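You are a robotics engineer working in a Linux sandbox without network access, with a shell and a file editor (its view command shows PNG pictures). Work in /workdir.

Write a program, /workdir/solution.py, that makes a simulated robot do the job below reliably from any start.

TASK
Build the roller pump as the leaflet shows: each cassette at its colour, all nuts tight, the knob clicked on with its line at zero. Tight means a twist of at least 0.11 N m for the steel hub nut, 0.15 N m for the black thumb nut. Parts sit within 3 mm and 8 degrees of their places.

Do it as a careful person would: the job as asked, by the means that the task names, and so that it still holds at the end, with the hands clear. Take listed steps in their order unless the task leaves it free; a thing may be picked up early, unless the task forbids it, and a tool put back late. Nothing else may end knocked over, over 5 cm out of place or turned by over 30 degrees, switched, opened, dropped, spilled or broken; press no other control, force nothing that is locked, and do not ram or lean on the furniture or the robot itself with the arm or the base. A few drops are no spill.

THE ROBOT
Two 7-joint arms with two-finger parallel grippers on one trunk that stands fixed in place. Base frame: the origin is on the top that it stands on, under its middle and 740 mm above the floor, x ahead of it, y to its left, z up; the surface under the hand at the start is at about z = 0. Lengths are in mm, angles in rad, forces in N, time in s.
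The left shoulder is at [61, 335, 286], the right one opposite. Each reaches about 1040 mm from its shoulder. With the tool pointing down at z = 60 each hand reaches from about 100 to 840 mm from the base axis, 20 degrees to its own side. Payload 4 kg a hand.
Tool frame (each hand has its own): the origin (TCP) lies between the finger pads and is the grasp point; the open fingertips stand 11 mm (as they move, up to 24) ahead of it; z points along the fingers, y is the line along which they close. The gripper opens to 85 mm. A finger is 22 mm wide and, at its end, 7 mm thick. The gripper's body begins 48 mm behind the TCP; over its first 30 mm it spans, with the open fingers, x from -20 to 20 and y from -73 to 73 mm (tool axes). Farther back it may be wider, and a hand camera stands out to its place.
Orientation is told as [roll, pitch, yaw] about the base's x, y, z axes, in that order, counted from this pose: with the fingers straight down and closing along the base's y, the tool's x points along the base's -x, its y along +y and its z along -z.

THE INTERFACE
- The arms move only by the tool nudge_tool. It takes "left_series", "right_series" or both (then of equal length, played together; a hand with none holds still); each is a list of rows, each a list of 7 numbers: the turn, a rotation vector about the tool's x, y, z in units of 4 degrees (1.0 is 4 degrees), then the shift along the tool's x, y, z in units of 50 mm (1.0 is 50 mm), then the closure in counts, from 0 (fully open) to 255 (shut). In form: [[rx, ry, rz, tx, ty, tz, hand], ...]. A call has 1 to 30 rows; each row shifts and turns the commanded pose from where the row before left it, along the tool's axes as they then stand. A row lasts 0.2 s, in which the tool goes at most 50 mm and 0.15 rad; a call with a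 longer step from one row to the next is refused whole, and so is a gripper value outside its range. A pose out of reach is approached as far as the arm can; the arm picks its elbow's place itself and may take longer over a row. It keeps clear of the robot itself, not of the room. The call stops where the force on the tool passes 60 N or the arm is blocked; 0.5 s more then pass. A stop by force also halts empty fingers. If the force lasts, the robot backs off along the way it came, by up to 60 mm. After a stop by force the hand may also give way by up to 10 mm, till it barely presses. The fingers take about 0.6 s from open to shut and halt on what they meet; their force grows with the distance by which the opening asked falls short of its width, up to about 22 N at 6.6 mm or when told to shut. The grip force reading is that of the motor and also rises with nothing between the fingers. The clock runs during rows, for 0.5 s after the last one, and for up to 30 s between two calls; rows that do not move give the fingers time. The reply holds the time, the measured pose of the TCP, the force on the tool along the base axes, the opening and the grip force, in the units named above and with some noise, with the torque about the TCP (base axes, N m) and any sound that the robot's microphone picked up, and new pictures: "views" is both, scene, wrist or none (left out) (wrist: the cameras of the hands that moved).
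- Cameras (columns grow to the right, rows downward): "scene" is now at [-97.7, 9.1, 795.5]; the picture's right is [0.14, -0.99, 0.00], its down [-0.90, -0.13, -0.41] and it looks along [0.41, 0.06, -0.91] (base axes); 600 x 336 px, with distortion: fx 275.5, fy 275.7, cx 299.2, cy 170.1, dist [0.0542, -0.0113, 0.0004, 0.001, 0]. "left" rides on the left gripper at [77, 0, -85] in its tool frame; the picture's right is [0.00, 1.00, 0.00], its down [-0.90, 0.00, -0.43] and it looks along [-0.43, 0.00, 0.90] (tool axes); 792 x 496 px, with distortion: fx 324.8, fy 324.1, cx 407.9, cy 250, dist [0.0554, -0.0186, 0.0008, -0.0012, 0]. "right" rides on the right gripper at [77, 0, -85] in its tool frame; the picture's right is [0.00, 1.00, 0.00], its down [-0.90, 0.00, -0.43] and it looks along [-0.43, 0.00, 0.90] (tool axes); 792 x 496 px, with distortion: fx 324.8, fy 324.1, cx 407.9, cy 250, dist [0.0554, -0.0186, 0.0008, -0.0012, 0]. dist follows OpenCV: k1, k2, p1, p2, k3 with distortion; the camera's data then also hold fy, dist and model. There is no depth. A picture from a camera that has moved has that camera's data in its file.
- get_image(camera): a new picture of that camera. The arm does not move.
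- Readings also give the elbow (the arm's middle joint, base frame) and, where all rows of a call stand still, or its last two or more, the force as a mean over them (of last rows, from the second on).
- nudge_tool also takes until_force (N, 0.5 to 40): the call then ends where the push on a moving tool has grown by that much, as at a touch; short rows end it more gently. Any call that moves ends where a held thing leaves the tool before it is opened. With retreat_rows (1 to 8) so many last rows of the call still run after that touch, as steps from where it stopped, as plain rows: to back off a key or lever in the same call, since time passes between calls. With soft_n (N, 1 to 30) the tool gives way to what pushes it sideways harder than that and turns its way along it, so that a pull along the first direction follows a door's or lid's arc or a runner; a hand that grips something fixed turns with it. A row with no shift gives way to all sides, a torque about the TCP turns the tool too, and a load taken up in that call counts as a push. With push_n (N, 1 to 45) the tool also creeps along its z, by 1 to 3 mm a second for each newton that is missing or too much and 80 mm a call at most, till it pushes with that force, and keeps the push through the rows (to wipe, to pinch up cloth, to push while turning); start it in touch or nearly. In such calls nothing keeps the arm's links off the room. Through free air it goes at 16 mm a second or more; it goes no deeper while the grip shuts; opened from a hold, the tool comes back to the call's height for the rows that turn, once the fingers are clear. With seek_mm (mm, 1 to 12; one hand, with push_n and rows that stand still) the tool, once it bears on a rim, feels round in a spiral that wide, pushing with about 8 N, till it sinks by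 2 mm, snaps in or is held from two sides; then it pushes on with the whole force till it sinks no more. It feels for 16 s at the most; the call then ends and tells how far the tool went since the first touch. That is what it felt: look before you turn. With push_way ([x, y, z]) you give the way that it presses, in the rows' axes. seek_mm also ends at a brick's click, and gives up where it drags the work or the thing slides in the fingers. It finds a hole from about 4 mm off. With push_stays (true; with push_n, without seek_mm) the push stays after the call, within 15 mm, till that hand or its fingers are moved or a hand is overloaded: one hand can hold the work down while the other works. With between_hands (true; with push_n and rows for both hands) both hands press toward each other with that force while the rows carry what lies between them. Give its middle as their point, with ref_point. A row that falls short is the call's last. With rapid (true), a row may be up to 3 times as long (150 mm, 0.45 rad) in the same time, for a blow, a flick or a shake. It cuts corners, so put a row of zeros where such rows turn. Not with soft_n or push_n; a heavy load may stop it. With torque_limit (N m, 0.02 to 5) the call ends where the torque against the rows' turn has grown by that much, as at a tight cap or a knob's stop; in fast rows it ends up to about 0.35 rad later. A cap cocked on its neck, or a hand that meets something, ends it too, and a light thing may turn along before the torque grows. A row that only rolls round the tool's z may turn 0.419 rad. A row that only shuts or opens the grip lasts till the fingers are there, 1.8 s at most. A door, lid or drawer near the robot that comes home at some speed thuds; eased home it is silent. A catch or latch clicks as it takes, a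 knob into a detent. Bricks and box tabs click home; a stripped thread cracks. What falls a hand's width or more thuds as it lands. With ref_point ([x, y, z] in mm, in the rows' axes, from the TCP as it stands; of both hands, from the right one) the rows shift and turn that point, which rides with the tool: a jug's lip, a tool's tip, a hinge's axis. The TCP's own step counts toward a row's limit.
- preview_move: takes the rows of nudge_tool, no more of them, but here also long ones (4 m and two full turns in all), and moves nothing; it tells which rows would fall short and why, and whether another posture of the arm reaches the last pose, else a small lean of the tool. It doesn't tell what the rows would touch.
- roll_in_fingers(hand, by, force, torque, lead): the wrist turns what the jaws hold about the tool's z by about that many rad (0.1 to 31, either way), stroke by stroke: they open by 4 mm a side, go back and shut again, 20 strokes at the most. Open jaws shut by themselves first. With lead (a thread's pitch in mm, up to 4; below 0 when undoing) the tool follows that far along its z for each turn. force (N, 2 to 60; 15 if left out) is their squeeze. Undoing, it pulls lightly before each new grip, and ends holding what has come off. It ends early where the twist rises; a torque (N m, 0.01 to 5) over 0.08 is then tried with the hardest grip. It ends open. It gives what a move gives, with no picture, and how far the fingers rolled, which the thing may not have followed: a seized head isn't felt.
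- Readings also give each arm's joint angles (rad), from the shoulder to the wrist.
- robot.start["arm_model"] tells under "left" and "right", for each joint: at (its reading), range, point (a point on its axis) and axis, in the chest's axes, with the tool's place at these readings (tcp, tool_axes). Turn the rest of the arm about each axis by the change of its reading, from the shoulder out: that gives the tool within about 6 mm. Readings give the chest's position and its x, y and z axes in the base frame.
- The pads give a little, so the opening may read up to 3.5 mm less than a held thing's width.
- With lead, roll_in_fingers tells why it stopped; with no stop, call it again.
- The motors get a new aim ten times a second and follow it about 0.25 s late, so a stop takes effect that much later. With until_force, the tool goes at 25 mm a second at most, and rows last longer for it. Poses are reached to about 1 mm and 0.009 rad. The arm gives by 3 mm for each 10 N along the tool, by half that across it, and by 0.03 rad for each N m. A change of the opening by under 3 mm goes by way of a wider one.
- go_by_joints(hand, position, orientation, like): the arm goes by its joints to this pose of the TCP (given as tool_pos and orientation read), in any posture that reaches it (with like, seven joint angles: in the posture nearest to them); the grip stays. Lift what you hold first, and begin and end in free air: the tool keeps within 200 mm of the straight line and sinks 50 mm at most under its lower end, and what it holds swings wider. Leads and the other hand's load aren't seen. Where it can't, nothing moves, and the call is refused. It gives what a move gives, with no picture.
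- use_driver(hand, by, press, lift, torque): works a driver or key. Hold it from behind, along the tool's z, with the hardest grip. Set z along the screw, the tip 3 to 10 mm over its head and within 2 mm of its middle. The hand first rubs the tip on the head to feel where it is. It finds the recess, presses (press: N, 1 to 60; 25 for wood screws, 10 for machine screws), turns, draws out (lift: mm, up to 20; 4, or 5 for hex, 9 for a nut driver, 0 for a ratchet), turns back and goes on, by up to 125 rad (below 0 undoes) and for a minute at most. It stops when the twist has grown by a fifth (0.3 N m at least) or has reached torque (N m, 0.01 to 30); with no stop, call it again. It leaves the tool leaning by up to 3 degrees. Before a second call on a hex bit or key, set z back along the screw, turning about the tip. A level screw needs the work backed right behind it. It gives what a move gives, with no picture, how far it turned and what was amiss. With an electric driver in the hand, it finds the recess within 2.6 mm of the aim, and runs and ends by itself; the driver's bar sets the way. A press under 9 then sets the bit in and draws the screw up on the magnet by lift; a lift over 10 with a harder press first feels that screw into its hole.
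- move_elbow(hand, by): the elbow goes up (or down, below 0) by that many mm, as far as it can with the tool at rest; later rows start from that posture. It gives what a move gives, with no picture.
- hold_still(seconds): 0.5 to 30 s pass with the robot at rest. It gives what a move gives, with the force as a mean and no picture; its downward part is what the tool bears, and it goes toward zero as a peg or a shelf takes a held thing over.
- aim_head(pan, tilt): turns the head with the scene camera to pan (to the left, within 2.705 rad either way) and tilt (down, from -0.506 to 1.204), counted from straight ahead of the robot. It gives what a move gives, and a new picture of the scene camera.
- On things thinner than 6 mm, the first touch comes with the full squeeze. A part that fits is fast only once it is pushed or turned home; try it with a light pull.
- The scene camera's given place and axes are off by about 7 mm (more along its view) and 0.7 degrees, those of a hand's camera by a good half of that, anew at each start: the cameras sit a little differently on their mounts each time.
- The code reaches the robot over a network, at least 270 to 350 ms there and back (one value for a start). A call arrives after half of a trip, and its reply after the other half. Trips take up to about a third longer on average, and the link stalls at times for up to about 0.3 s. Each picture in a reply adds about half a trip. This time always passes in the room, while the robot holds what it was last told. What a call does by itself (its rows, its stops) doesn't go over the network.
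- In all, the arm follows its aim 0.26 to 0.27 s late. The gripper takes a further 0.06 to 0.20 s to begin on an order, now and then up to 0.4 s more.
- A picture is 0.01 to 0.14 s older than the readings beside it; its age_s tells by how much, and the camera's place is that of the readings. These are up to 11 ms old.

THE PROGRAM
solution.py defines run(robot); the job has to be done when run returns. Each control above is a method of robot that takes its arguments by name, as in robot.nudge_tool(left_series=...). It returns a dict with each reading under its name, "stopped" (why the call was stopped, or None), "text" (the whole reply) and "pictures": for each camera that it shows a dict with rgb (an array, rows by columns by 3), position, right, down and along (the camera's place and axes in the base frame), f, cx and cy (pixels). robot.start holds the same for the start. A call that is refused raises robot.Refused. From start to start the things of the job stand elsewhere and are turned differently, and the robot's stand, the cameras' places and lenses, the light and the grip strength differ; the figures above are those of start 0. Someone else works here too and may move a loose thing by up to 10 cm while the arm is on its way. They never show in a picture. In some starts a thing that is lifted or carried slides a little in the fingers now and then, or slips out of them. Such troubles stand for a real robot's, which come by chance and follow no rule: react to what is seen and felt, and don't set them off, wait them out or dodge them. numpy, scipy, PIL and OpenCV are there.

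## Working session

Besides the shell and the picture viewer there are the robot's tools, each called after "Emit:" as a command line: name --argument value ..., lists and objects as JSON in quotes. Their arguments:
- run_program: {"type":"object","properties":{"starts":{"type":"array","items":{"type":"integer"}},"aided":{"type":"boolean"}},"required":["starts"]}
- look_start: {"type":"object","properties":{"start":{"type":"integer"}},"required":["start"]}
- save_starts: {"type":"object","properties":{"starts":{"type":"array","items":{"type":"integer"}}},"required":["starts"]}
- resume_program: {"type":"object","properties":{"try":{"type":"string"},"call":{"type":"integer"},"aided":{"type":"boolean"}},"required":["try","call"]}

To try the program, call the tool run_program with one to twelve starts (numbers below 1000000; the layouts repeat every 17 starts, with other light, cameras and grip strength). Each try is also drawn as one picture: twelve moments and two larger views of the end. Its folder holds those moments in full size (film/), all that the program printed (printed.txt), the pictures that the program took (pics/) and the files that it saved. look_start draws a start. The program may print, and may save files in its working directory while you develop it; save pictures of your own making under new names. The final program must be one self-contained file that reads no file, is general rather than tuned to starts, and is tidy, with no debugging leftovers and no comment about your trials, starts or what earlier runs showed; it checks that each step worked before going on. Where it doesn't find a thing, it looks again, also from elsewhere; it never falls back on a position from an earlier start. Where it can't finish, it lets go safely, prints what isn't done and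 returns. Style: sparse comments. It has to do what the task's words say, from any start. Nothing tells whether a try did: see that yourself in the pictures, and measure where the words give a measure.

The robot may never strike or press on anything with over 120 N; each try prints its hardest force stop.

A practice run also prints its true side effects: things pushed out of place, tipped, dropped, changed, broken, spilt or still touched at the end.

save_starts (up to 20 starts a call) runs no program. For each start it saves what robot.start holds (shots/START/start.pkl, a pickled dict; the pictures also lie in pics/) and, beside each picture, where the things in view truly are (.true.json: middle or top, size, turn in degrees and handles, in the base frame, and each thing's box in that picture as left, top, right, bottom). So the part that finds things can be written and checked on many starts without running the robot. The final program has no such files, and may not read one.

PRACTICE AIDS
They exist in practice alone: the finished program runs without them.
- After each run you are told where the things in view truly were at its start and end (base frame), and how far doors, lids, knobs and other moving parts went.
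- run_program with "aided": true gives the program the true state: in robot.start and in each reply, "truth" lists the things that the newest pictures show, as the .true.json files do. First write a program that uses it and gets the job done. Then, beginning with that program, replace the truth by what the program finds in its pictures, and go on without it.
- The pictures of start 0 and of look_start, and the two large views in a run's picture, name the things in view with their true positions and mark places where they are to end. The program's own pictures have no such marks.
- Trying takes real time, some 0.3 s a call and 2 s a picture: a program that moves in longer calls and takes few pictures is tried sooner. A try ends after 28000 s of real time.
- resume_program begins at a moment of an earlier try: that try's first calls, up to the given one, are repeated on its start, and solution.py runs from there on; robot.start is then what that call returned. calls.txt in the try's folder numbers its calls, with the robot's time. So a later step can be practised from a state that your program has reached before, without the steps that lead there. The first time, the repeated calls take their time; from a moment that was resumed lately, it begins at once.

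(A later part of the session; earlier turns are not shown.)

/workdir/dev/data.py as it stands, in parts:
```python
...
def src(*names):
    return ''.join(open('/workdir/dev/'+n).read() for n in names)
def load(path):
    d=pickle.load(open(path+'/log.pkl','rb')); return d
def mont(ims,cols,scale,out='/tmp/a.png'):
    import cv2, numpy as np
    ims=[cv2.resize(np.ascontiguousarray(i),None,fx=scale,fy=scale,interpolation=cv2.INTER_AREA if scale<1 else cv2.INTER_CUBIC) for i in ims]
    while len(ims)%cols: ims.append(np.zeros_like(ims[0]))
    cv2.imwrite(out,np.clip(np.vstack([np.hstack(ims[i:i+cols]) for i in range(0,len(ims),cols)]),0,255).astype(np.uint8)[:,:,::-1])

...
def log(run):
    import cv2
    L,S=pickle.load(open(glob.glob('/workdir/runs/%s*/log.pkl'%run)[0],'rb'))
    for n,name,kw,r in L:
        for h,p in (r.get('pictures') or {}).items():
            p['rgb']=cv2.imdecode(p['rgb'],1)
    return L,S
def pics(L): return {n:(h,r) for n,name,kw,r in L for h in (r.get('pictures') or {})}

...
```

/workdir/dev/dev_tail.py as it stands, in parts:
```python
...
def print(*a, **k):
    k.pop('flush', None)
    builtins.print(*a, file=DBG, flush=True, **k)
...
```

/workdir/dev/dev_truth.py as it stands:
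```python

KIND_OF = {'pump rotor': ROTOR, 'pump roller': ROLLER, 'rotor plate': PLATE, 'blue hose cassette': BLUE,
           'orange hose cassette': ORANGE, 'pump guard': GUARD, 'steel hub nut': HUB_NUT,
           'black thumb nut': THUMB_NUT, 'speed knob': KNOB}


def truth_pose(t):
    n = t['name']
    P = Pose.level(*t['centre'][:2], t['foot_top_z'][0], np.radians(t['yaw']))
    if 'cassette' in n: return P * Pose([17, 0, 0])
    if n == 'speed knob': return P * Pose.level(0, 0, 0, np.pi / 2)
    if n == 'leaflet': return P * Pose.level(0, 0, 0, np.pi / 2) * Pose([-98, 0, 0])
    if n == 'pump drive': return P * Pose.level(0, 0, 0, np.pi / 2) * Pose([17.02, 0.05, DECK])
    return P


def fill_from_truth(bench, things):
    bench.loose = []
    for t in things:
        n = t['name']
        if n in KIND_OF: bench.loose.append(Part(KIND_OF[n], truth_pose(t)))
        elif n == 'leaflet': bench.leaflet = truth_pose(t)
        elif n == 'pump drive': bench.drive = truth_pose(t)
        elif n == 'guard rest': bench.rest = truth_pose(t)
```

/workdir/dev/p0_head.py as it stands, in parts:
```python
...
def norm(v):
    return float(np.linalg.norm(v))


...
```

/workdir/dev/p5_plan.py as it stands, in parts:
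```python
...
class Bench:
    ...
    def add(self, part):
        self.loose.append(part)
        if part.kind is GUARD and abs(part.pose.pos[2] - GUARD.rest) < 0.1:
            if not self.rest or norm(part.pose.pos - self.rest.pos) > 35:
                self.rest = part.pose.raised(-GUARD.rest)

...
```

View /workdir/runs/013_start13/film.png

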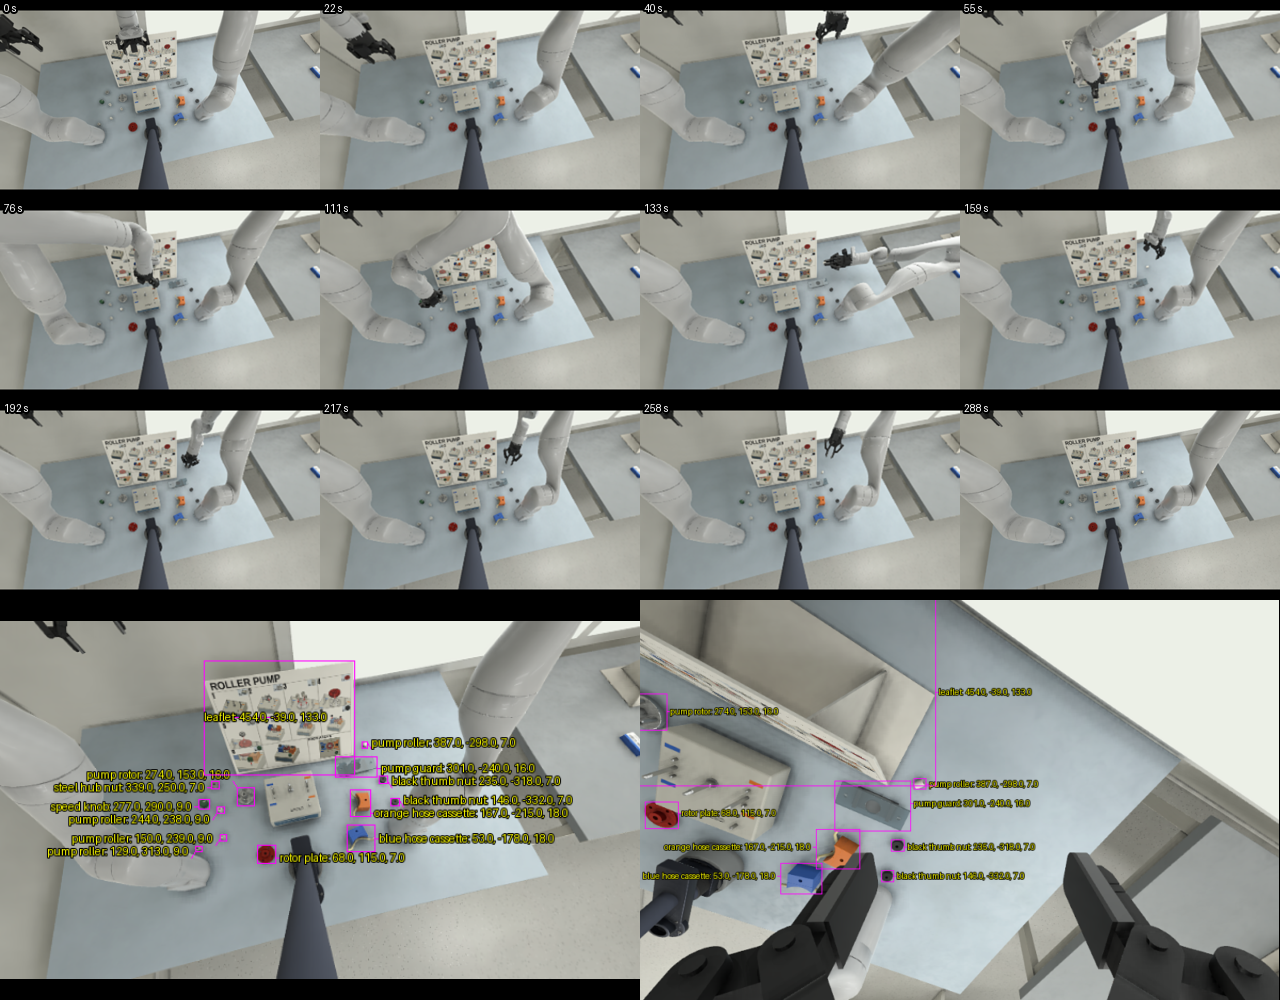

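```bash
cd /workdir/runs; f() { sed -n '/CHECKPOINT surveyed/,$p' 013_start$1/dbg.txt | grep -v "^   <.*hardest press[^|]*| stops so far: [0-9]*$" | grep -v "changed by as much\|move_elbow\|^\[.*\] \(sight\|close\|shut\|held\)" | cut -c1-${2:-170}; }; for s in 2 6 7; do echo == $s; cat 013_start$s/printed.txt; f $s | sed -n '/DROPPED guard/,$p' | head -48; done
```

```text
== 2
['roller 13s', 'hub nut 85s', 'knob 17s', 'thumb nut 102s', 'rotor 26s', 'guard STUCK too many tries']
[233 552] DROPPED guard [ 389.4 -346.4  196.7]
   <234 nudge_tool> stops so far: 1
   <235 nudge_tool> stops so far: 1
[235 556] suspect guard [ 417.59 -349.15    7.81]
   <236 nudge_tool> stops so far: 1
   <237 nudge_tool> stops so far: 1
   <238 nudge_tool> stops so far: 1
   <239 nudge_tool> stops so far: 1
[239 568]   upright 0.57 0.77
[239 568] inspected guard 0 [ 417.38 -349.4     8.33] 86.10 0.57 True
[239 568]    truth ([418.0, -350.0, 11.0], 20)
Trying again: no hand can
[239 568]   at right [ 418.  -350.5  109.1] [0.17 0.11] 84.80 [-0.39  0.03 -0.06]
   <240 nudge_tool> stops so far: 1
   <241 nudge_tool> stops so far: 1
   <242 nudge_tool> stops so far: 1
Trying again: no hand can
[242 575]   at right [ 416.4 -350.9  169.7] [ 0.17 -0.  ] 84.80 [-0.1 -0.3  0.3]
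   <243 nudge_tool> stops so far: 1
   <244 nudge_tool> stops so far: 1
   <245 nudge_tool> stops so far: 1
Trying again: no hand can
[245 580]   at right [ 416.7 -351.3  230.6] [ 0.17 -0.  ] 84.80 [-0.3  0.8  0.2]
   <246 nudge_tool> stops so far: 1
   <247 nudge_tool> stops so far: 1
Trying again: no hand can
[247 583]   at right [ 416.7 -351.3  230.3] [0.17 0.11] 84.80 [ 0.27 -0.03  0.26]
   <248 nudge_tool> stops so far: 1
   <249 nudge_tool> stops so far: 1
Trying again: no hand can
[249 586]   at right [ 416.7 -351.3  230.4] [0.17 0.11] 84.80 [-0.07 -0.18 -0.1 ]
   <250 nudge_tool> stops so far: 1
   <251 nudge_tool> stops so far: 1
Trying again: no hand can
[251 589]   at right [ 416.7 -351.3  230.4] [0.17 0.11] 84.80 [-0.28  0.   -0.17]
   <252 nudge_tool> stops so far: 1
   <253 nudge_tool> stops so far: 1
Trying again: no hand can
[253 592]   at right [ 416.7 -351.3  230.4] [0.17 0.11] 84.80 [ 0.19  0.45 -0.2 ]
   <254 nudge_tool> stops so far: 1
   <255 nudge_tool> stops so far: 1
Trying again: no hand can
[255 595]   at right [ 416.7 -351.3  230.3] [0.17 0.11] 84.80 [-0.16  0.09  0.14]
   <256 nudge_tool> stops so far: 1
   <257 nudge_tool> stops so far: 1
['roller 13s', 'hub nut 85s', 'knob 17s', 'thumb nut 102s', 'rotor 26s', 'guard STUCK too many tries']
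   <258 nudge_tool> stops so far: 1
cpu 109.288577138
== 6
['rotor 25s', 'guard STUCK too many tries']
[73 215] DROPPED guard [ 295.2 -366.4  196.5]
[75 219] suspect guard [ 285.66 -368.13    6.38]
[80 237]   upright 0.67 0.84
[80 237] inspected guard 0 [ 285.9  -367.95    7.1 ] 118.21 0.67 True
[80 237]    truth ([285.0, -369.0, 10.0], 17)
[81 237] pick thumb nut 0 [ 293.55 -453.1    -0.  ] right 4.83 24 [ 0. -0.] 257.21
[95 276] in hand [-0.08  0.04  0.12] [-0.   0.1 -0. ] 0.93
[97 279] set down [ 325.   -499.97    0.  ] [ 1.1  -1.29  0.29] [0.1 0.5 0. ]
Trying again: no hand can
[99 283]   at right [ 326.  -500.2  132.7] [-0.06 -0.22] 36.90 [0.5 0.5 0.6]
Trying again: no hand can
[102 288]   at right [ 326.4 -500.9  190.2] [-0.03 -0.11] 43.20 [ 0.8  0.  -0.4]
Trying again: no hand can
[104 291]   at right [ 326.4 -500.9  190. ] [-0.03 -0.11] 49.00 [-0.07 -0.09  0.01]
Trying again: no hand can
[106 295]   at right [ 326.4 -500.9  190. ] [-0.03 -0.11] 55.10 [ 0.22  0.12 -0.24]
Trying again: no hand can
[109 300]   at right [ 325.9 -500.1  251.7] [-0.03 -0.11] 61.00 [ 0.5  0.2 -0.3]
Trying again: no hand can
[111 303]   at right [ 325.8 -500.2  251.6] [-0.03 -0.11] 67.20 [ 0.15  0.04 -0.02]
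Trying again: no hand can
[113 306]   at right [ 325.8 -500.2  251.6] [-0.03 -0.11] 73.30 [-0.05  0.04  0.05]
Trying again: no hand can
[115 310]   at right [ 325.8 -500.2  251.5] [-0.03 -0.11] 79.20 [ 0.19  0.14 -0.08]
['rotor 25s', 'guard STUCK too many tries']
cpu 74.297679909
== 7
['rotor 30s', 'blue cassette 21s', 'guard STUCK rounds']
[88 263] DROPPED guard [ 438.1 -238.1  192. ]
[90 267] suspect guard [ 440.3  -238.02    9.56]
[94 283]   upright 0.57 0.62
[94 283] inspected guard 0 [ 439.15 -238.07    7.84] 86.99 0.57 True
[94 283]    truth ([440.0, -238.0, 11.0], 20)
[95 283] pick thumb nut 0 [ 485.61 -270.99   -0.  ] right 5.89 24 [0. 0.] 187.91
[108 312] in hand [ 0.13 -0.02  0.04] [0.   0.98 0.  ] 0.98
[110 316] set down [ 525.   -274.79    0.  ] [ 0.12 -0.04 -0.2 ] [ 0.  -0.7  0.8]
[113 319] pick thumb nut 0 [ 525.14 -274.83    0.  ] right 7.93 24 [ 0. -0.] 186.78
[124 340] in hand [-0.17  0.01  0.13] [ 0.   -0.53  0.  ] 1.00
[126 343] set down [ 525.   -274.79    0.  ] [ 0.18 -1.41 -0.11] [0.1 0.1 0.4]
[129 346] pick thumb nut 0 [ 525.15 -276.2     0.  ] right 7.93 24 [ 0. -0.] 186.61
[141 369] in hand [-0.14  0.09  0.11] [ 0.  -0.5  0. ] 0.99
[143 373] set down [ 525.   -274.79    0.  ] [-0.46  0.09 -0.  ] [ 0.4 -0.5  0.2]
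[146 376] pick thumb nut 0 [ 524.5  -274.72    0.  ] right 7.93 24 [ 0. -0.] 186.80
[157 398] in hand [-0.12  0.06  0.07] [ 0.   -0.55  0.  ] 0.99
[159 402] set down [ 525.   -274.79    0.  ] [ 0.97 -0.7  -0.2 ] [-0.3  0.4  0.5]
[162 405] pick thumb nut 0 [ 525.98 -275.36    0.  ] right 7.93 24 [ 0. -0.] 186.70
[173 426] in hand [-0.19  0.06  0.15] [ 0.   -0.56  0.  ] 1.00
[175 430] set down [ 525.   -274.79    0.  ] [-0.73  0.12  0.09] [-1.4 -0.5  0.8]
[178 434] pick thumb nut 0 [ 524.21 -274.69    0.  ] right 7.94 24 [ 0. -0.] 186.81
[190 457] in hand [-0.13  0.14  0.12] [ 0.   -0.47  0.  ] 0.99
[192 461] set down [ 525.   -274.79    0.  ] [ 0.57 -0.39 -0.2 ] [-0.1 -0.6  0.3]
[195 464] pick thumb nut 0 [ 525.57 -275.16    0.  ] right 7.93 24 [ 0. -0.] 186.73
[207 487] in hand [ 0.01 -0.09  0.06] [0.   0.34 0.  ] 0.99
[209 491] set down [ 525.   -274.79    0.  ] [-0.66 -0.94 -0.2 ] [0.3 0.7 0.9]
[212 494] pick thumb nut 0 [ 524.31 -275.78    0.  ] right 7.94 24 [ 0. -0.] 186.68
[224 516] in hand [-0.14  0.13  0.14] [ 0.   -0.58  0.  ] 0.96
[226 519] set down [ 525.   -274.79    0.  ] [-0.12  0.63 -0.4 ] [-1.3  0.   0.9]
['rotor 30s', 'blue cassette 21s', 'guard STUCK rounds']
cpu 119.305133109
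```

```bash
cd /workdir/runs; f() { sed -n '/CHECKPOINT surveyed/,$p' 013_start$1/dbg.txt | grep -v "^   <.*hardest press[^|]*| stops so far: [0-9]*$" | grep -v "changed by as much\|move_elbow\|^\[.*\] \(sight\|close\|shut\|held\)" | cut -c1-${2:-170}; }; for s in 4 9; do echo == $s; cat 013_start$s/printed.txt; f $s | tac | sed '/DROPPED/q' | tac | head -45; done
```

```text
== 4
['hub nut STUCK too many tries']
[47 136] DROPPED hub nut [191.4  40.9 150.8]
[49 141] suspect hub nut [235.88  78.09   0.  ]
[53 151] inspected hub nut 3 [234.89  75.12   0.  ] -0.00 0.36 True
[53 151]    truth ([194.0, 35.0, 7.0], 0)
   <54 preview_move> left hand would fall short: row 9 (row 9: joint 4 at its end (1 is at the shoulder); short by 25.0 mm and 0.209 rad; another posture of the arm reach
[55 151] pick hub nut 3 [234.89  75.12   0.  ] left 11.10 24 [-7.79  4.5 ] 74.35
Trying again: the hub nut is not where it was
[59 163]   at left [240.1  82.7  44.6] [-7.69  4.44] 36.70 [0.2  0.08 0.28]
[64 173] suspect hub nut [234.42  77.05   0.  ]
[68 183] inspected hub nut 3 [234.88  76.36   0.  ] 0.00 0.38 True
[68 183]    truth ([194.0, 35.0, 7.0], 0)
[69 183] pick hub nut 3 [234.88  76.36   0.  ] left 11.10 24 [-7.79  4.5 ] 74.52
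Trying again: the hub nut was not gripped
[79 202]   at left [236.4  79.6  27. ] [-7.98  4.74] 37.80 [ 0.13 -0.02  0.19]
   <83 preview_move> left hand would fall short: row 15, 16, 17, 18, 19, 20 (row 15: joint 4 at its end (1 is at the shoulder); short by 13.0 mm and 0.314 rad; another po
[84 206] pick hub nut 3 [233.76  73.59   0.  ] left 11.09 24 [ 4.5  -7.79] 263.93
Trying again: the hub nut was not gripped
[93 228]   at left [232.1  74.6  26.5] [ 4.55 -8.16] 37.00 [-0.11 -0.11  0.04]
   <97 preview_move> left hand would fall short: row 14, 15, 16, 17, 18, 19, 20 (row 14: joint 4 at its end (1 is at the shoulder); short by 23.0 mm and 0.14 rad; another
   <98 preview_move> left hand would fall short: row 15, 16, 17, 18, 19, 20 (row 15: joint 4 at its end (1 is at the shoulder); short by 34.0 mm and 0.209 rad; another po
[99 232] pick hub nut 3 [237.96  77.46   0.  ] left 11.09 24 [-4.5   7.79] 105.09
Trying again: the hub nut does not lie as it seemed to
[101 244]   at left [258.2  87.8 131.8] [-4.57  8.01] 37.50 [ 0.02 -0.13  0.  ]
   <105 preview_move> left hand would fall short: row 6, 7, 8, 9, 10, 11, 12 (row 6: joint 4 at its end (1 is at the shoulder); short by 23.0 mm and 0.14 rad; another pos
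   <106 preview_move> left hand would fall short: row 6, 7, 8, 9, 10, 11, 12 (row 6: joint 4 at its end (1 is at the shoulder); short by 5.0 mm and 0.035 rad; another pos
[107 248] pick hub nut 3 [233.45  74.36   0.  ] left 11.09 24 [-4.5   7.79] 104.12
Trying again: the hub nut was not gripped
[116 265]   at left [237.7  78.   26.9] [-4.44  7.69] 36.90 [ 0.15 -0.06  0.  ]
   <120 preview_move> left hand would fall short: row 13, 14, 15, 16, 17 (row 13: joint 4 at its end (1 is at the shoulder); short by 13.0 mm and 0.297 rad; another postu
[121 270] pick hub nut 3 [231.73  75.06   0.  ] left 11.09 24 [ 7.79 -4.5 ] 235.47
Trying again: the hub nut was not gripped
[131 290]   at left [233.   72.5  26.4] [ 7.82 -4.67] 36.40 [ 0.11  0.06 -0.13]
   <135 preview_move> left hand would fall short: row 12, 13, 14, 15, 16 (row 12: joint 4 at its end (1 is at the shoulder); short by 10.0 mm and 0.227 rad; another postu
[136 295] pick hub nut 3 [236.62  78.42   0.  ] left 11.09 24 [0. 9.] 132.65
Trying again: the hub nut was not gripped
[145 314]   at left [238.4  75.6  27.1] [0.01 9.  ] 36.90 [-0.02  0.08 -0.15]
   <150 preview_move> right hand would fall short: row 11, 12, 13, 14, 15, 16, 17, 18 (row 11: joint 4 at its end (1 is at the shoulder); short by 23.0 mm and 0.087 rad; 
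   <151 preview_move> right hand would fall short: row 23, 24, 25, 26, 27, 28, 29, 30 (row 23: joint 4 at its end (1 is at the shoulder); short by 7.0 mm and 0.017 rad; n
   <152 preview_move> right hand would fall short: row 15, 16, 17, 18, 19, 20, 21, 22, 23, 24, 25, 26, 27, 28 (row 15: joint 4 at its end (1 is at the shoulder); short by
   <153 preview_move> right hand would fall short: row 12, 13, 14, 15, 16, 17, 18, 19, 20, 21 (row 12: joint 4 at its end (1 is at the shoulder); short by 34.0 mm and 0.1
   <154 preview_move> left hand would fall short: row 14, 15, 16, 17, 18, 19 (row 14: joint 4 at its end (1 is at the shoulder); short by 3.0 mm and 0.087 rad; another po
[155 327] pick hub nut 3 [231.46  75.59   0.  ] left 9.92 24 [-0.  0.] 272.49
Trying again: the hub nut does not lie as it seemed to
[157 337]   at left [225.3  73.7 126.8] [-0.03 -0.28] 37.60 [-0.05 -0.25 -0.06]
['hub nut STUCK too many tries']
== 9
['thumb nut 137s', 'rotor 25s', 'guard 22s', 'roller STUCK not found']
[149 379] DROPPED guard [ 394.  -417.6  197.3]
[151 383] suspect guard [ 392.05 -417.97   13.  ]
[156 400]   upright 0.57 0.96
[156 400] inspected guard 0 [ 392.26 -417.98   13.  ] 86.87 0.56 True
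[156 400]    truth ([392.0, -418.0, 16.0], 0)
[156 400] CHECKPOINT mended 3
[156 400] pick roller 0 [232.19 -32.09  -0.  ] right 10.53 14.70 [0. 0.] 179.94
[158 414] trouble in setup the roller is not where it was
[163 421] suspect roller [272.83   1.24  -0.  ]
[167 430] inspected roller 1 [273.74   6.93   0.  ] 50.81 0.30 False
[167 430]    truth ([228.0, -25.0, 9.0], 0)
[167 430] suspect roller [392.54 -95.29  -0.  ]
[171 439] inspected roller 1 [398.81 -86.52   0.  ] 179.33 0.24 False
[171 439]    truth ([228.0, -25.0, 9.0], 0)
[194 518] suspect roller [ 290.82 -186.37   60.2 ]
[198 542] inspected roller 1 [ 289.99 -178.9    60.2 ] -39.75 0.25 False
[198 542]    truth ([228.0, -25.0, 9.0], 0)
[198 542] suspect roller [ 280.58 -162.85   60.2 ]
[202 552] inspected roller 1 [ 272.68 -168.07   60.2 ] -28.08 0.14 False
[202 552]    truth ([228.0, -25.0, 9.0], 0)
[219 610] suspect roller [ 610.98 -388.16    0.  ]
[224 631] inspected roller 1 [ 617.17 -387.84   -0.  ] 100.62 0.26 False
[224 631]    truth ([228.0, -25.0, 9.0], 0)
[226 637] suspect roller [ 583.21 -394.63    0.  ]
[231 650] inspected roller 1 [ 591.22 -391.82    0.  ] -0.46 0.08 False
[231 650]    truth ([228.0, -25.0, 9.0], 0)
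[231 650] suspect roller [ 636.89 -382.89    0.  ]
   <232 nudge_tool> right hand out of reach, approached as far as the arm can: row 12 (row 12: joint 6, 7 at its end (1 is at the shoulder); short by 2.0 mm and 0.087 rad
No look from there: the right hand fell short of its aim
[237 664]   upright 0.00 0.00
[237 664] inspected roller 0 [ 626.16 -393.62    0.  ] 0.00 0.00 False
[237 664]    truth ([228.0, -25.0, 9.0], 0)
['thumb nut 137s', 'rotor 25s', 'guard 22s', 'roller STUCK not found']
cpu 132.481674256
```

```bash
cd /workdir/dev; cat > a6.py <<'E'
import sys,cv2,numpy as np
from data import *
L,S=log(sys.argv[1]); P=pics(L)
ns=[int(a) for a in sys.argv[2].split(',')]
ims=[]
for n in ns:
    k=min((m for m in P if m>=n)); h,r=P[k]; im=r['pictures'][h]['rgb'].copy(); cv2.putText(im,'%d %s'%(k,h),(5,20),0,0.7,(255,0,0),2); ims.append(im)
mont(ims,2,float(sys.argv[3]) if len(sys.argv)>3 else 0.8)
E
python a6.py 013_start4 49,51,53,59; cp /tmp/a.png /tmp/b.png; python a6.py 013_start9 158,160,165,167; grep -n "sight\|close" ../runs/013_start9/dbg.txt | tail -2;  grep "sight\|close" ../runs/013_start4/dbg.txt | head -12
```

```text
61:[138 362] close [ 0.15  0.29 -0.  ] -0.01 0.88
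73:[158 414] sight [-3.82  6.91 -0.  ] 0.00 0.49 0.03
[34 114] sight [-0.04 -0.18  0.  ] -0.00 0.50 0.84
[36 117] close [-0.11  0.09 -0.  ] 0.00 0.80
[57 160] sight [-0.95 -0.66 -0.  ] 0.00 0.41 0.53
[59 163] close [-0.08 -1.1   0.  ] -0.00 0.26
[71 191] sight [-1.08 -1.88  0.  ] -0.00 0.37 0.52
[73 194] close [-0.05 -0.89  0.  ] -0.00 0.34
[86 218] sight [ 2.61  3.23 -0.  ] 0.00 0.45 0.86
[88 220] close [1.59 0.64 0.  ] 0.00 0.40
[101 244] sight [-4.51 -3.1  -0.  ] 0.00 0.38 0.61
[109 255] sight [-0.78  1.2   0.  ] -0.00 0.38 0.59
[111 258] close [-0.94 -0.5   0.  ] -0.00 0.33
[123 279] sight [ 4.32  2.17 -0.  ] -0.00 0.42 0.90
```

View /tmp/b.png

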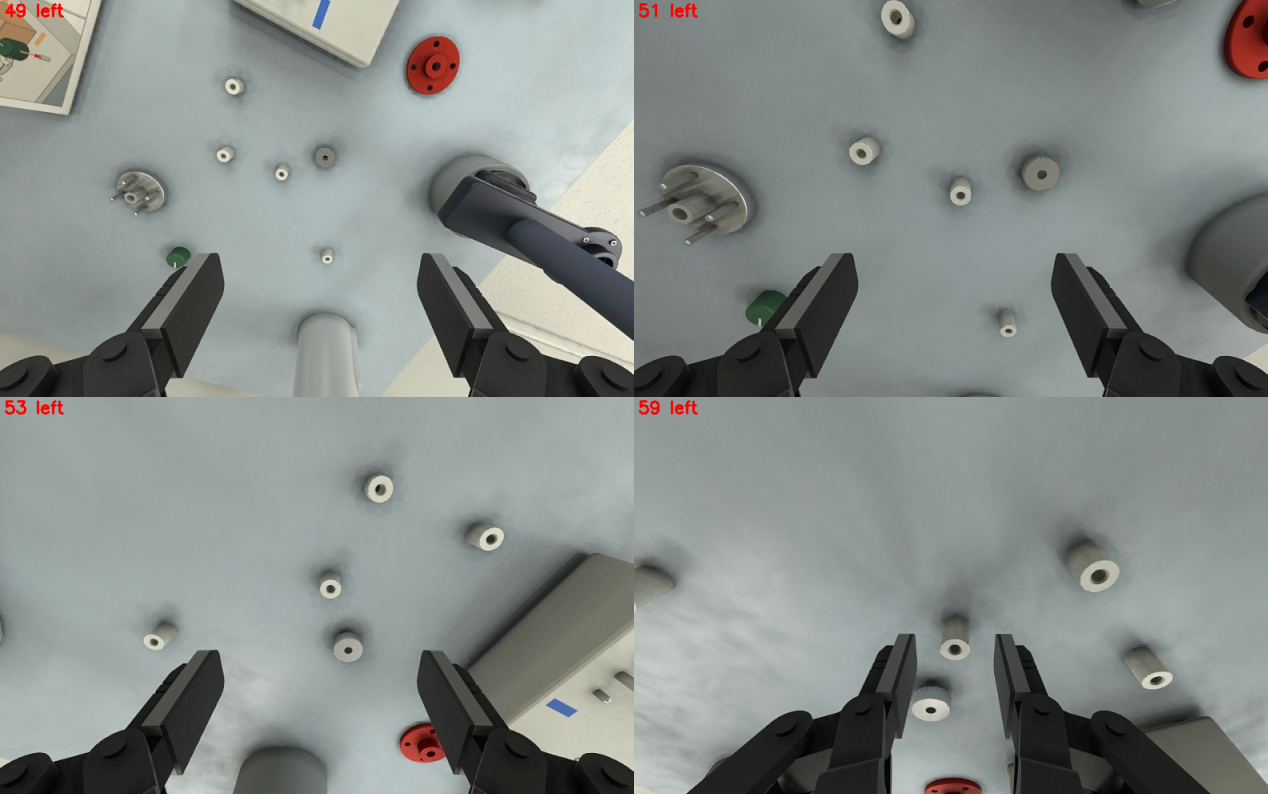

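View /tmp/a.png

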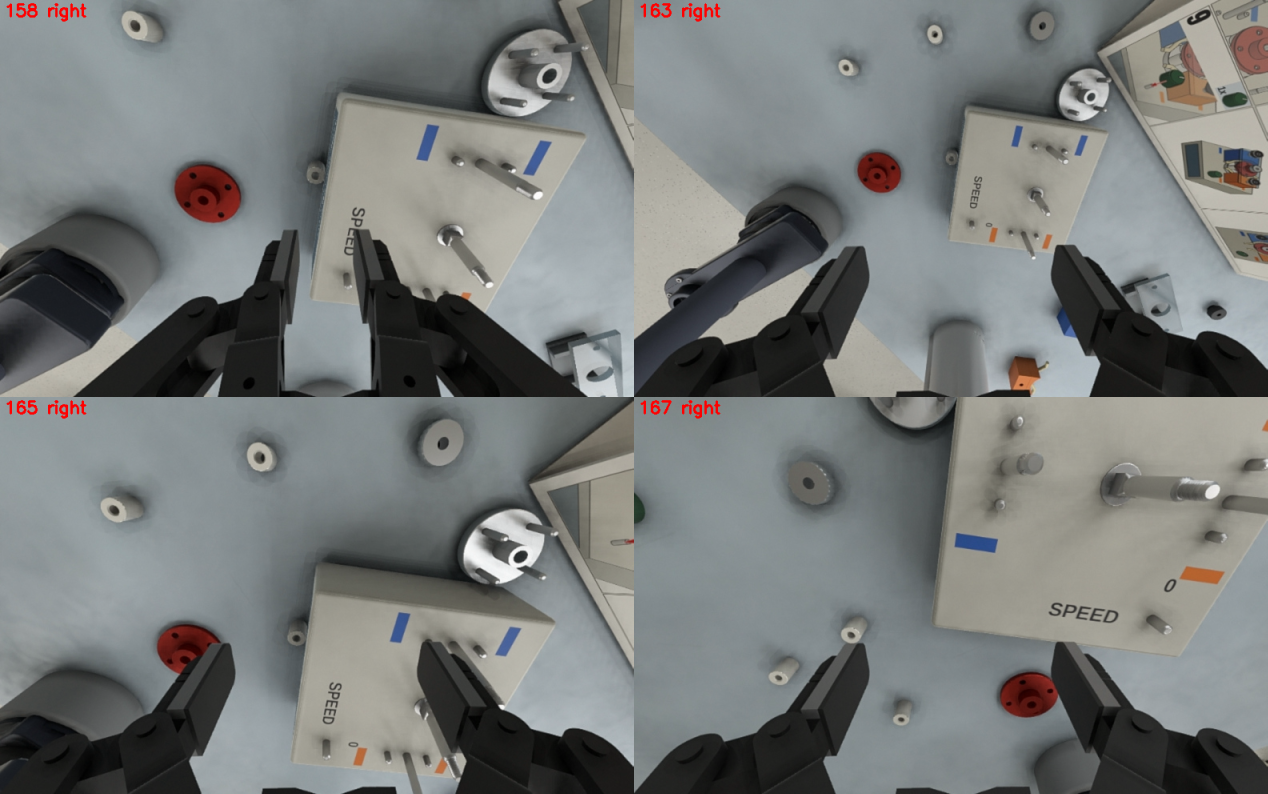

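```bash
cd /workdir/dev; cat > a7.py <<'E'
import sys,glob,numpy as np,pickle,json
from data import *
np.set_printoptions(precision=1,suppress=True,linewidth=220)
G={}; exec(src('p0_head.py','p1_vision.py','p2_parts.py','dev_truth.py'),G)
for d in sorted(glob.glob('/workdir/runs/%s_start*'%sys.argv[1])):
    L,S=pickle.load(open(d+'/log.pkl','rb')); s=S[0][1]
    T={}
    for n,name,kw,r in L:
        if n>s['calls']: break
        for t in r.get('truth') or []:
            T[(t['name'],round(t['centre'][0]/12),round(t['centre'][1]/12))]=t
    parts=[t for t in T.values() if t['name'] in G['KIND_OF']]
    msg=[]; used=set()
    for n,p in s['loose']:
        c=[(np.linalg.norm(G['truth_pose'](t).pos[:2]-p[0][:2]),i) for i,t in enumerate(parts) if G['KIND_OF'][t['name']].name==n]
        e,i=min(c)
        if e>2.5: msg.append('%s at %s off %.1f'%(n,p[0],e))
        if e<10: used.add(i)
    msg+=['MISSED %s %s'%(t['name'],t['centre']) for i,t in enumerate(parts) if i not in used]
    print(d[-8:],len(s['loose']),s['calls'],msg)
E
python a7.py 013; grep -l "still missing" ../runs/013*/dbg.txt; head -20 ../runs/013_start4/dbg.txt | cut -c1-150
```

```text
3_start1 13 31 []
_start10 13 32 []
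_start12 13 33 []
_start13 13 32 []
_start14 13 32 []
_start16 13 34 []
3_start2 13 33 []
3_start4 13 32 []
3_start6 13 34 []
3_start7 13 29 []
3_start8 13 33 []
3_start9 13 32 []
../runs/013_start13/dbg.txt
[18 52] leaflet score 0.88
   <24 move_elbow> right hand out of reach, approached as far as the arm can: row 1
[25 70] calibrated right [ 3.77  2.27 -7.15 -0.01  0.   -0.   -0.8  -0.87  0.  ] 0.98
[25 70] calibrated right [ 3.92  2.76 -6.99 -0.01  0.    0.   -0.79 -0.88 -0.  ] 0.99
[32 91] calibrated left [-1.71  2.37  7.45  0.    0.   -0.    0.19  0.23 -0.  ] 1.00
[32 91] calibrated left [-1.7   2.17  7.2   0.    0.   -0.    0.18  0.3  -0.  ] 1.00
[32 91] leaflet score 0.85
[32 91] CHECKPOINT surveyed
[32 91] pick hub nut 0 [231.76   3.68   0.  ] left 14.31 24 [-0.  0.] 207.76
[34 114] sight [-0.04 -0.18  0.  ] -0.00 0.50 0.84
[36 117] close [-0.11  0.09 -0.  ] 0.00 0.80
[39 121] shut 24.80 [-0.49  0.29 -0.58] [0.43 0.06 0.15]
[39 121] held [-0.53  0.06 26.3 ] [-0.04 -0.03  0.  ] [-0.   -0.33  0.  ] 0.88
   <44 nudge_tool> heard: thud
[47 136] DROPPED hub nut [191.4  40.9 150.8]
[49 141] suspect hub nut [235.88  78.09   0.  ]
[53 151] inspected hub nut 3 [234.89  75.12   0.  ] -0.00 0.36 True
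[53 151]    truth ([194.0, 35.0, 7.0], 0)
   <54 preview_move> left hand would fall short: row 9 (row 9: joint 4 at its end (1 is at the shoulder); short by 25.0 mm and 0.209 rad; another post
[55 151] pick hub nut 3 [234.89  75.12   0.  ] left 11.10 24 [-7.79  4.5 ] 74.35
```

```bash
cd /workdir/dev; cat > a8.py <<'E'
import sys,glob,numpy as np,pickle,json
from data import *
np.set_printoptions(precision=1,suppress=True,linewidth=220)
for d in sorted(glob.glob('/workdir/runs/%s*'%sys.argv[1])):
    L,S=pickle.load(open(d+'/log.pkl','rb')); 
    prev={}
    for n,name,kw,r in L:
        cur={}
        for t in r.get('truth') or []: cur.setdefault(t['name'],[]).append(np.array(t['centre']))
        for k,v in cur.items():
            if k not in sys.argv[2].split(','): continue
            known=prev.setdefault(k,[])
            for c in v:
                if not any(np.linalg.norm(c-o)<3 for o in known):
                    known.append(c); print(d[-8:],n,k,c, 'L',np.array(r.get('left_tool_pos',[])),'R',np.array(r.get('right_tool_pos',[])))
E
python a8.py 013_start4 "pump roller,steel hub nut" | head -14;  python a8.py 013_start9 "pump roller" | head; python a8.py 013_start13 "pump roller" | head -20
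```

```text
3_start4 1 pump roller [307.  83.   9.] L [427.4 169.2 341.2] R [ 431.2 -158.   324.9]
3_start4 1 pump roller [129. 172.   9.] L [427.4 169.2 341.2] R [ 431.2 -158.   324.9]
3_start4 1 pump roller [318.   4.   9.] L [427.4 169.2 341.2] R [ 431.2 -158.   324.9]
3_start4 1 steel hub nut [232.   4.   7.] L [427.4 169.2 341.2] R [ 431.2 -158.   324.9]
3_start4 5 pump roller [203.  44.   9.] L [474.  257.7 312.8] R [ 528.7 -330.4  400.5]
3_start4 40 steel hub nut [232.   4. 113.] L [231.8   3.4 131.6] R [ 531.7 -328.9  398.3]
3_start4 42 steel hub nut [139. -14. 123.] L [152.2  -0.9 127.7] R [ 531.6 -329.   398.5]
3_start4 44 pump roller [236.  76.   9.] L [152.2  -0.8 127.4] R [ 531.6 -329.   398.3]
3_start4 44 steel hub nut [199.  40.  10.] L [152.2  -0.8 127.4] R [ 531.6 -329.   398.3]
3_start4 45 steel hub nut [194.  35.   7.] L [152.2  -0.8 127.4] R [ 531.6 -329.   398.3]
3_start9 1 pump roller [233. -32.   9.] L [437.  143.4 345.8] R [ 530.2 -330.2  400.1]
3_start9 1 pump roller [183. 117.   9.] L [437.  143.4 345.8] R [ 530.2 -330.2  400.1]
3_start9 1 pump roller [281.  96.   9.] L [437.  143.4 345.8] R [ 530.2 -330.2  400.1]
3_start9 1 pump roller [278. 175.   9.] L [437.  143.4 345.8] R [ 530.2 -330.2  400.1]
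3_start9 157 pump roller [228. -25.   9.] L [526.1 326.7 401.3] R [233.9 -31.5 132.6]
_start13 1 pump roller [150. 239.   9.] L [431.9 454.6 338.4] R [376.8   0.2 325. ]
_start13 1 pump roller [244. 238.   9.] L [431.9 454.6 338.4] R [376.8   0.2 325. ]
_start13 1 pump roller [198. 169.   9.] L [431.9 454.6 338.4] R [376.8   0.2 325. ]
_start13 1 pump roller [129. 313.   9.] L [431.9 454.6 338.4] R [376.8   0.2 325. ]
_start13 43 pump roller [197. 169. 116.] L [525.2 329.1 399. ] R [196.9 169.1 135.8]
_start13 45 pump roller [ 404. -305.   90.] L [525.2 329.1 399.1] R [ 398.9 -324.    94.1]
_start13 47 pump roller [ 424. -348.    8.] L [525.2 329.1 399. ] R [ 399.2 -323.2   94.1]
_start13 68 pump roller [ 424. -347.  113.] L [525.3 329.  399. ] R [ 424.3 -346.6  131.2]
_start13 69 pump roller [ 424. -351.   97.] L [525.2 329.1 399. ] R [ 424.4 -351.3  115.2]
_start13 70 pump roller [ 426. -351.   33.] L [525.2 329.1 399.1] R [ 426.2 -351.4   51.4]
_start13 71 pump roller [ 426. -350.   17.] L [525.2 329.  399. ] R [ 425.4 -349.4   35.6]
_start13 82 pump roller [ 392. -304.    7.] L [525.2 329.1 399.1] R [ 439.8 -360.4   46.5]
_start13 83 pump roller [ 387. -298.    7.] L [525.2 329.1 399. ] R [ 439.8 -360.4   46.7]
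```

```bash
cd /workdir/runs; f() { sed -n '/CHECKPOINT surveyed/,$p' 013_start$1/dbg.txt | grep -v "^   <.*stops so far: [0-9]*$" | grep -v "changed by as much\|move_elbow\|^\[.*\] \(sight\|close\|shut\|held\|  at\|in hand\|suspect\|  upright\)\|preview" | sed 's/stopped in row.*//' | cut -c1-${2:-120}; }; for s in 8 16 ; do echo == $s; cat 013_start$s/printed.txt; f $s | head -70; done; grep -c go_by 013*/calls.txt
```

```text
== 8
['thumb nut 88s', 'rotor 28s', 'blue cassette 315s']
[33 94] CHECKPOINT surveyed
[33 94] pick thumb nut 0 [ 340.19 -380.4    -0.  ] right 14.93 24 [ 0. -0.] 184.78
   <46 nudge_tool> heard: thud
[49 142] DROPPED thumb nut [ 334.6 -317.7  150.6]
[55 158] inspected thumb nut 2 [ 317.22 -321.01    0.  ] 87.28 0.58 True
[55 158]    truth ([317.0, -321.0, 13.0], 90)
[56 158] pick guard 0 [ 312.15 -240.26   13.  ] right 8.68 50 [ 0. -0.] 104.74
[69 187] set down [ 400.   -425.03    3.3 ] [ 0.62  0.27 -0.46] [ 0.5 -0.2  0. ]
[76 190] pick thumb nut 2 [ 317.22 -321.01    0.  ] right 17.68 24 [-26.97   1.28] 124.76
[88 216] set down [ 400.   -275.03    7.  ] [ 0.22  0.28 -2.39] [-0.2 -0.1 -0.1]
[94 230] inspected thumb nut 0 [ 399.51 -287.73   -0.  ] 0.00 0.78 True
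[94 230]    truth ([400.0, -288.0, 7.0], 0)
[94 230] CHECKPOINT mended 1
[94 230] pick rotor 0 [129.67 -53.79  -0.  ] right 14.63 56 [0. 0.] 254.06
[109 263] DROPPED rotor [ 301.4 -416.5  150.5]
[116 291] inspected rotor 0 [ 260.   -523.49   -0.  ] 56.58 0.60 True
[116 291]    truth ([260.0, -524.0, 16.0], 0)
[116 291] CHECKPOINT mended 2
[116 291] pick blue cassette 0 [ 206.83 -186.42   -0.  ] left 13.52 52 [-0.  0.] 202.75
[131 342] DROPPED blue cassette [526.3 330.4 150.1]
[138 365] inspected blue cassette 2 [585.9  340.04  -0.  ] 76.43 0.71 True
[138 365]    truth ([587.0, 343.0, 18.0], 180)
[139 365] pick blue cassette 2 [585.9  340.04  -0.  ] left 19.29 52 [-26.25   6.33] 117.81
[152 406] set down [550.   349.97  25.78] [0.74 0.49 0.03] [ 0.7  0.1 -0.3]
[158 419] inspected blue cassette 1 [538.71 338.49  -0.  ] -134.19 0.55 True
[158 419]    truth ([538.0, 338.0, 29.0], 90)
[159 419] pick blue cassette 1 [538.71 338.49  -0.  ] left 19.88 52 [ 25.81 -25.09] 292.17
   <170 nudge_tool> the left upper arm leant on something, up to 214 N | hardest press of base, trunk or arm so far: 213
Trying again: the left hand was stopped: 
[176 473] set down [550.   349.97   1.13] [ 0.78 -0.85 -1.09] [ 0.1 -0.2  0.4]
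[182 488] inspected blue cassette 1 [550.93 349.13  -0.  ] -137.91 0.56 True
[182 488]    truth ([551.0, 349.0, 29.0], 90)
[183 488] pick blue cassette 1 [550.93 349.13  -0.  ] left 19.72 52 [ 24.13 -26.71] 299.04
   <193 nudge_tool> the left upper arm leant on something, up to 169 N | hardest press of base, trunk or arm so far: 213
Trying again: the left hand was stopped: 
[199 534] set down [550.   349.97   0.42] [ 0.67 -0.34 -0.28] [0.  0.3 0.5]
[205 548] inspected blue cassette 1 [550.55 349.09  -0.  ] -139.69 0.56 True
[205 548]    truth ([551.0, 349.0, 29.0], 90)
[206 548] pick blue cassette 1 [550.55 349.09  -0.  ] left 19.62 52 [ 23.29 -27.45] 301.30
   <217 nudge_tool> the left upper arm leant on something, up to 162 N | hardest press of base, trunk or arm so far: 213
Trying again: the left hand was stopped: 
[223 591] set down [550.   349.97   0.  ] [ 0.29 -0.43  0.09] [-0.4 -0.2  0.1]
[229 605] inspected blue cassette 1 [550.95 349.5   -0.  ] 38.86 0.51 True
[229 605]    truth ([551.0, 349.0, 29.0], 90)
[230 605] pick blue cassette 1 [550.95 349.5   -0.  ] left 19.10 52 [-11.29  14.02] 150.06
[245 639] set down [550.   349.97  18.  ] [ 0.74 -0.77 -0.38] [ 0.1 -0.6  0.9]
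[252 656] inspected blue cassette 0 [541.21 342.08  -0.  ] 38.70 0.61 True
[252 656]    truth ([528.0, 331.0, 18.0], 0)
[252 656] CHECKPOINT mended 3
['thumb nut 88s', 'rotor 28s', 'blue cassette 315s']
cpu 132.972668043
== 16
['rotor 23s', 'guard 55s', 'roller 13s', 'hub nut 78s', 'knob 69s', 'plate 345s']
[34 97] CHECKPOINT surveyed
[34 97] pick rotor 0 [324.48  78.23   0.  ] left 14.49 56 [-0. -0.] 178.10
[38 121] trouble in setup the rotor is not where it was
[47 149] inspected rotor 0 [411.54  85.03  -0.  ] 79.46 0.54 True
[47 149]    truth ([412.0, 85.0, 16.0], 0)
[47 149] CHECKPOINT mended 1
[47 149] pick guard 0 [ 375.87 -380.33   13.  ] right 14.75 50 [0. 0.] 248.39
   <59 nudge_tool> heard: thud
[62 190] DROPPED guard [ 386.7 -419.   197.9]
[68 210] inspected guard 0 [ 392.1  -417.75   11.95] 102.36 0.63 True
[68 210]    truth ([392.0, -418.0, 15.0], 10)
[69 210] pick guard 0 [ 392.1  -417.75   11.95] right 5.78 50 [9.5  2.66] 242.62
[83 242] set down [ 525.   -574.91    0.  ] [0.22 0.39 0.51] [-0.1 -0.1  0.5]
[85 245] CHECKPOINT mended 2
[85 245] pick roller 0 [349.15 194.7    0.  ] left 10.53 14.70 [ 0. -0.] 184.89
   <98 nudge_tool> the left upper arm leant on something, up to 72 N | hardest press of base, trunk or arm so far: 58 N 
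[98 273] trouble in setup the left hand was stopped: 
[105 285] set down [350.   175.09   0.  ] [ 0.32 -0.18  0.2 ] [-0.2 -0.3 -0.1]
[107 288] CHECKPOINT mended 3
[107 288] pick hub nut 0 [361.34 -66.59   0.  ] right 14.13 24 [ 0. -0.] 146.17
[125 323] DROPPED hub nut [326.  -21.2 150.6]
[132 342] inspected hub nut 1 [392.16 -56.92   0.  ] 29.11 0.49 True
[132 342]    truth ([392.0, -57.0, 10.0], 42)
[134 350] pick hub nut 1 [392.16 -56.92   0.  ] left 17.38 24 [-13.14  23.59] 296.93
[150 385] set down [400.   -49.91  -0.23] [-0.87 -1.39 -0.49] [ 0.2 -0.5  0.8]
[157 401] inspected hub nut 0 [400.52 -45.21   0.  ] 0.00 0.57 True
[157 401]    truth ([400.0, -45.0, 7.0], 0)
[157 401] CHECKPOINT mended 4
[157 401] pick knob 0 [442.72 151.1    0.  ] left 14.17 26 [-0. -0.] 91.80
[173 430] DROPPED knob [407.8 132.8 148.8]
[181 451] inspected knob 1 [191.5   61.96   0.  ] -73.76 0.58 True
[181 451]    truth ([191.0, 62.0, 13.0], 90)
[182 451] pick knob 1 [191.5   61.96   0.  ] left 20.34 26 [34.56 10.07] 185.93
[197 485] set down [200.    50.09   9.  ] [ 0.9  -1.27 -1.09] [0.2 0.1 1.3]
[203 499] inspected knob 0 [210.46  58.35   0.  ] -179.30 0.69 True
[203 499]    truth ([210.0, 58.0, 9.0], 0)
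[203 499] CHECKPOINT mended 5
[203 499] pick plate 0 [ 137.37 -114.74    0.  ] left 12.87 22 [-0.  0.] 189.17
[220 531] DROPPED plate [202.1 -24.  150.3]
No look from there: no free way for the left hand
[237 585] inspected plate 1 [  89.82 -266.     -0.  ] 49.54 0.74 True
[237 585]    truth ([89.0, -266.0, 7.0], 180)
[238 585] pick plate 1 [  89.82 -266.     -0.  ] left 9.52 56 [-27.39  23.36] 59.33
   <248 nudge_tool> the left upper arm leant on something, up to 29 N | hardest press of base, trunk or arm so far: 58 N
Trying again: the left hand was stopped: 
[253 619] set down [525.    75.09   0.58] [-1.52 -0.6   0.75] [-0.9  0.   0.9]
[259 630] inspected plate 1 [524.67  75.37  -0.  ] 56.02 0.83 True
[259 630]    truth ([524.0, 75.0, 7.0], 180)
[260 630] pick plate 1 [524.67  75.37  -0.  ] left 12.42 56 [-35.91   2.5 ] 86.41
   <270 nudge_tool> the left upper arm leant on something, up to 49 N | hardest press of base, trunk or arm so far: 58 N
Trying again: the left hand was stopped: 
[276 665] set down [525.    75.09   0.  ] [0.57 0.89 0.04] [-0.2 -1.   0. ]
[282 676] inspected plate 1 [525.86  76.16  -0.  ] 18.09 0.83 True
[282 676]    truth ([526.0, 76.0, 7.0], 180)
[283 676] pick plate 1 [525.86  76.16  -0.  ] left 12.41 56 [-35.23   7.43] 94.41
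   <293 nudge_tool> the left upper arm leant on something, up to 66 N | hardest press of base, trunk or arm so far: 63 N
Trying again: the left hand was stopped: 
   <295 nudge_tool> the left upper arm leant on something, up to 26 N | hardest press of base, trunk or arm so far: 63 N
[299 712] set down [525.    75.09   0.  ] [ 0.07 -0.77  0.34] [-0.1  0.7  0.4]
[305 723] inspected plate 1 [524.97  74.33  -0.  ] 35.80 0.83 True
[305 723]    truth ([525.0, 74.0, 7.0], 180)
[306 723] pick plate 1 [524.97  74.33  -0.  ] left 12.42 56 [-35.82  -3.64] 75.88
   <316 nudge_tool> the left upper arm leant on something, up to 29 N | hardest press of base, trunk or arm so far: 63 N
Trying again: the left hand was stopped: 
[322 758] set down [525.   100.09   0.13] [-0.74 -1.18  0.09] [ 0.5 -0.1  0.3]
[328 771] inspected plate 1 [524.59  98.97  -0.  ] 80.19 0.81 True
[328 771]    truth []
[329 771] pick plate 1 [524.59  98.97  -0.  ] left 12.48 56 [-35.47   6.13] 94.95
   <338 nudge_tool> the left upper arm leant on something, up to 71 N | hardest press of base, trunk or arm so far: 71 N
Trying again: the left hand was stopped: 
013_start1/calls.txt:0
013_start10/calls.txt:1
013_start12/calls.txt:0
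013_start13/calls.txt:0
013_start14/calls.txt:0
013_start16/calls.txt:0
013_start2/calls.txt:0
013_start4/calls.txt:0
013_start6/calls.txt:1
013_start7/calls.txt:0
013_start8/calls.txt:0
013_start9/calls.txt:0
```

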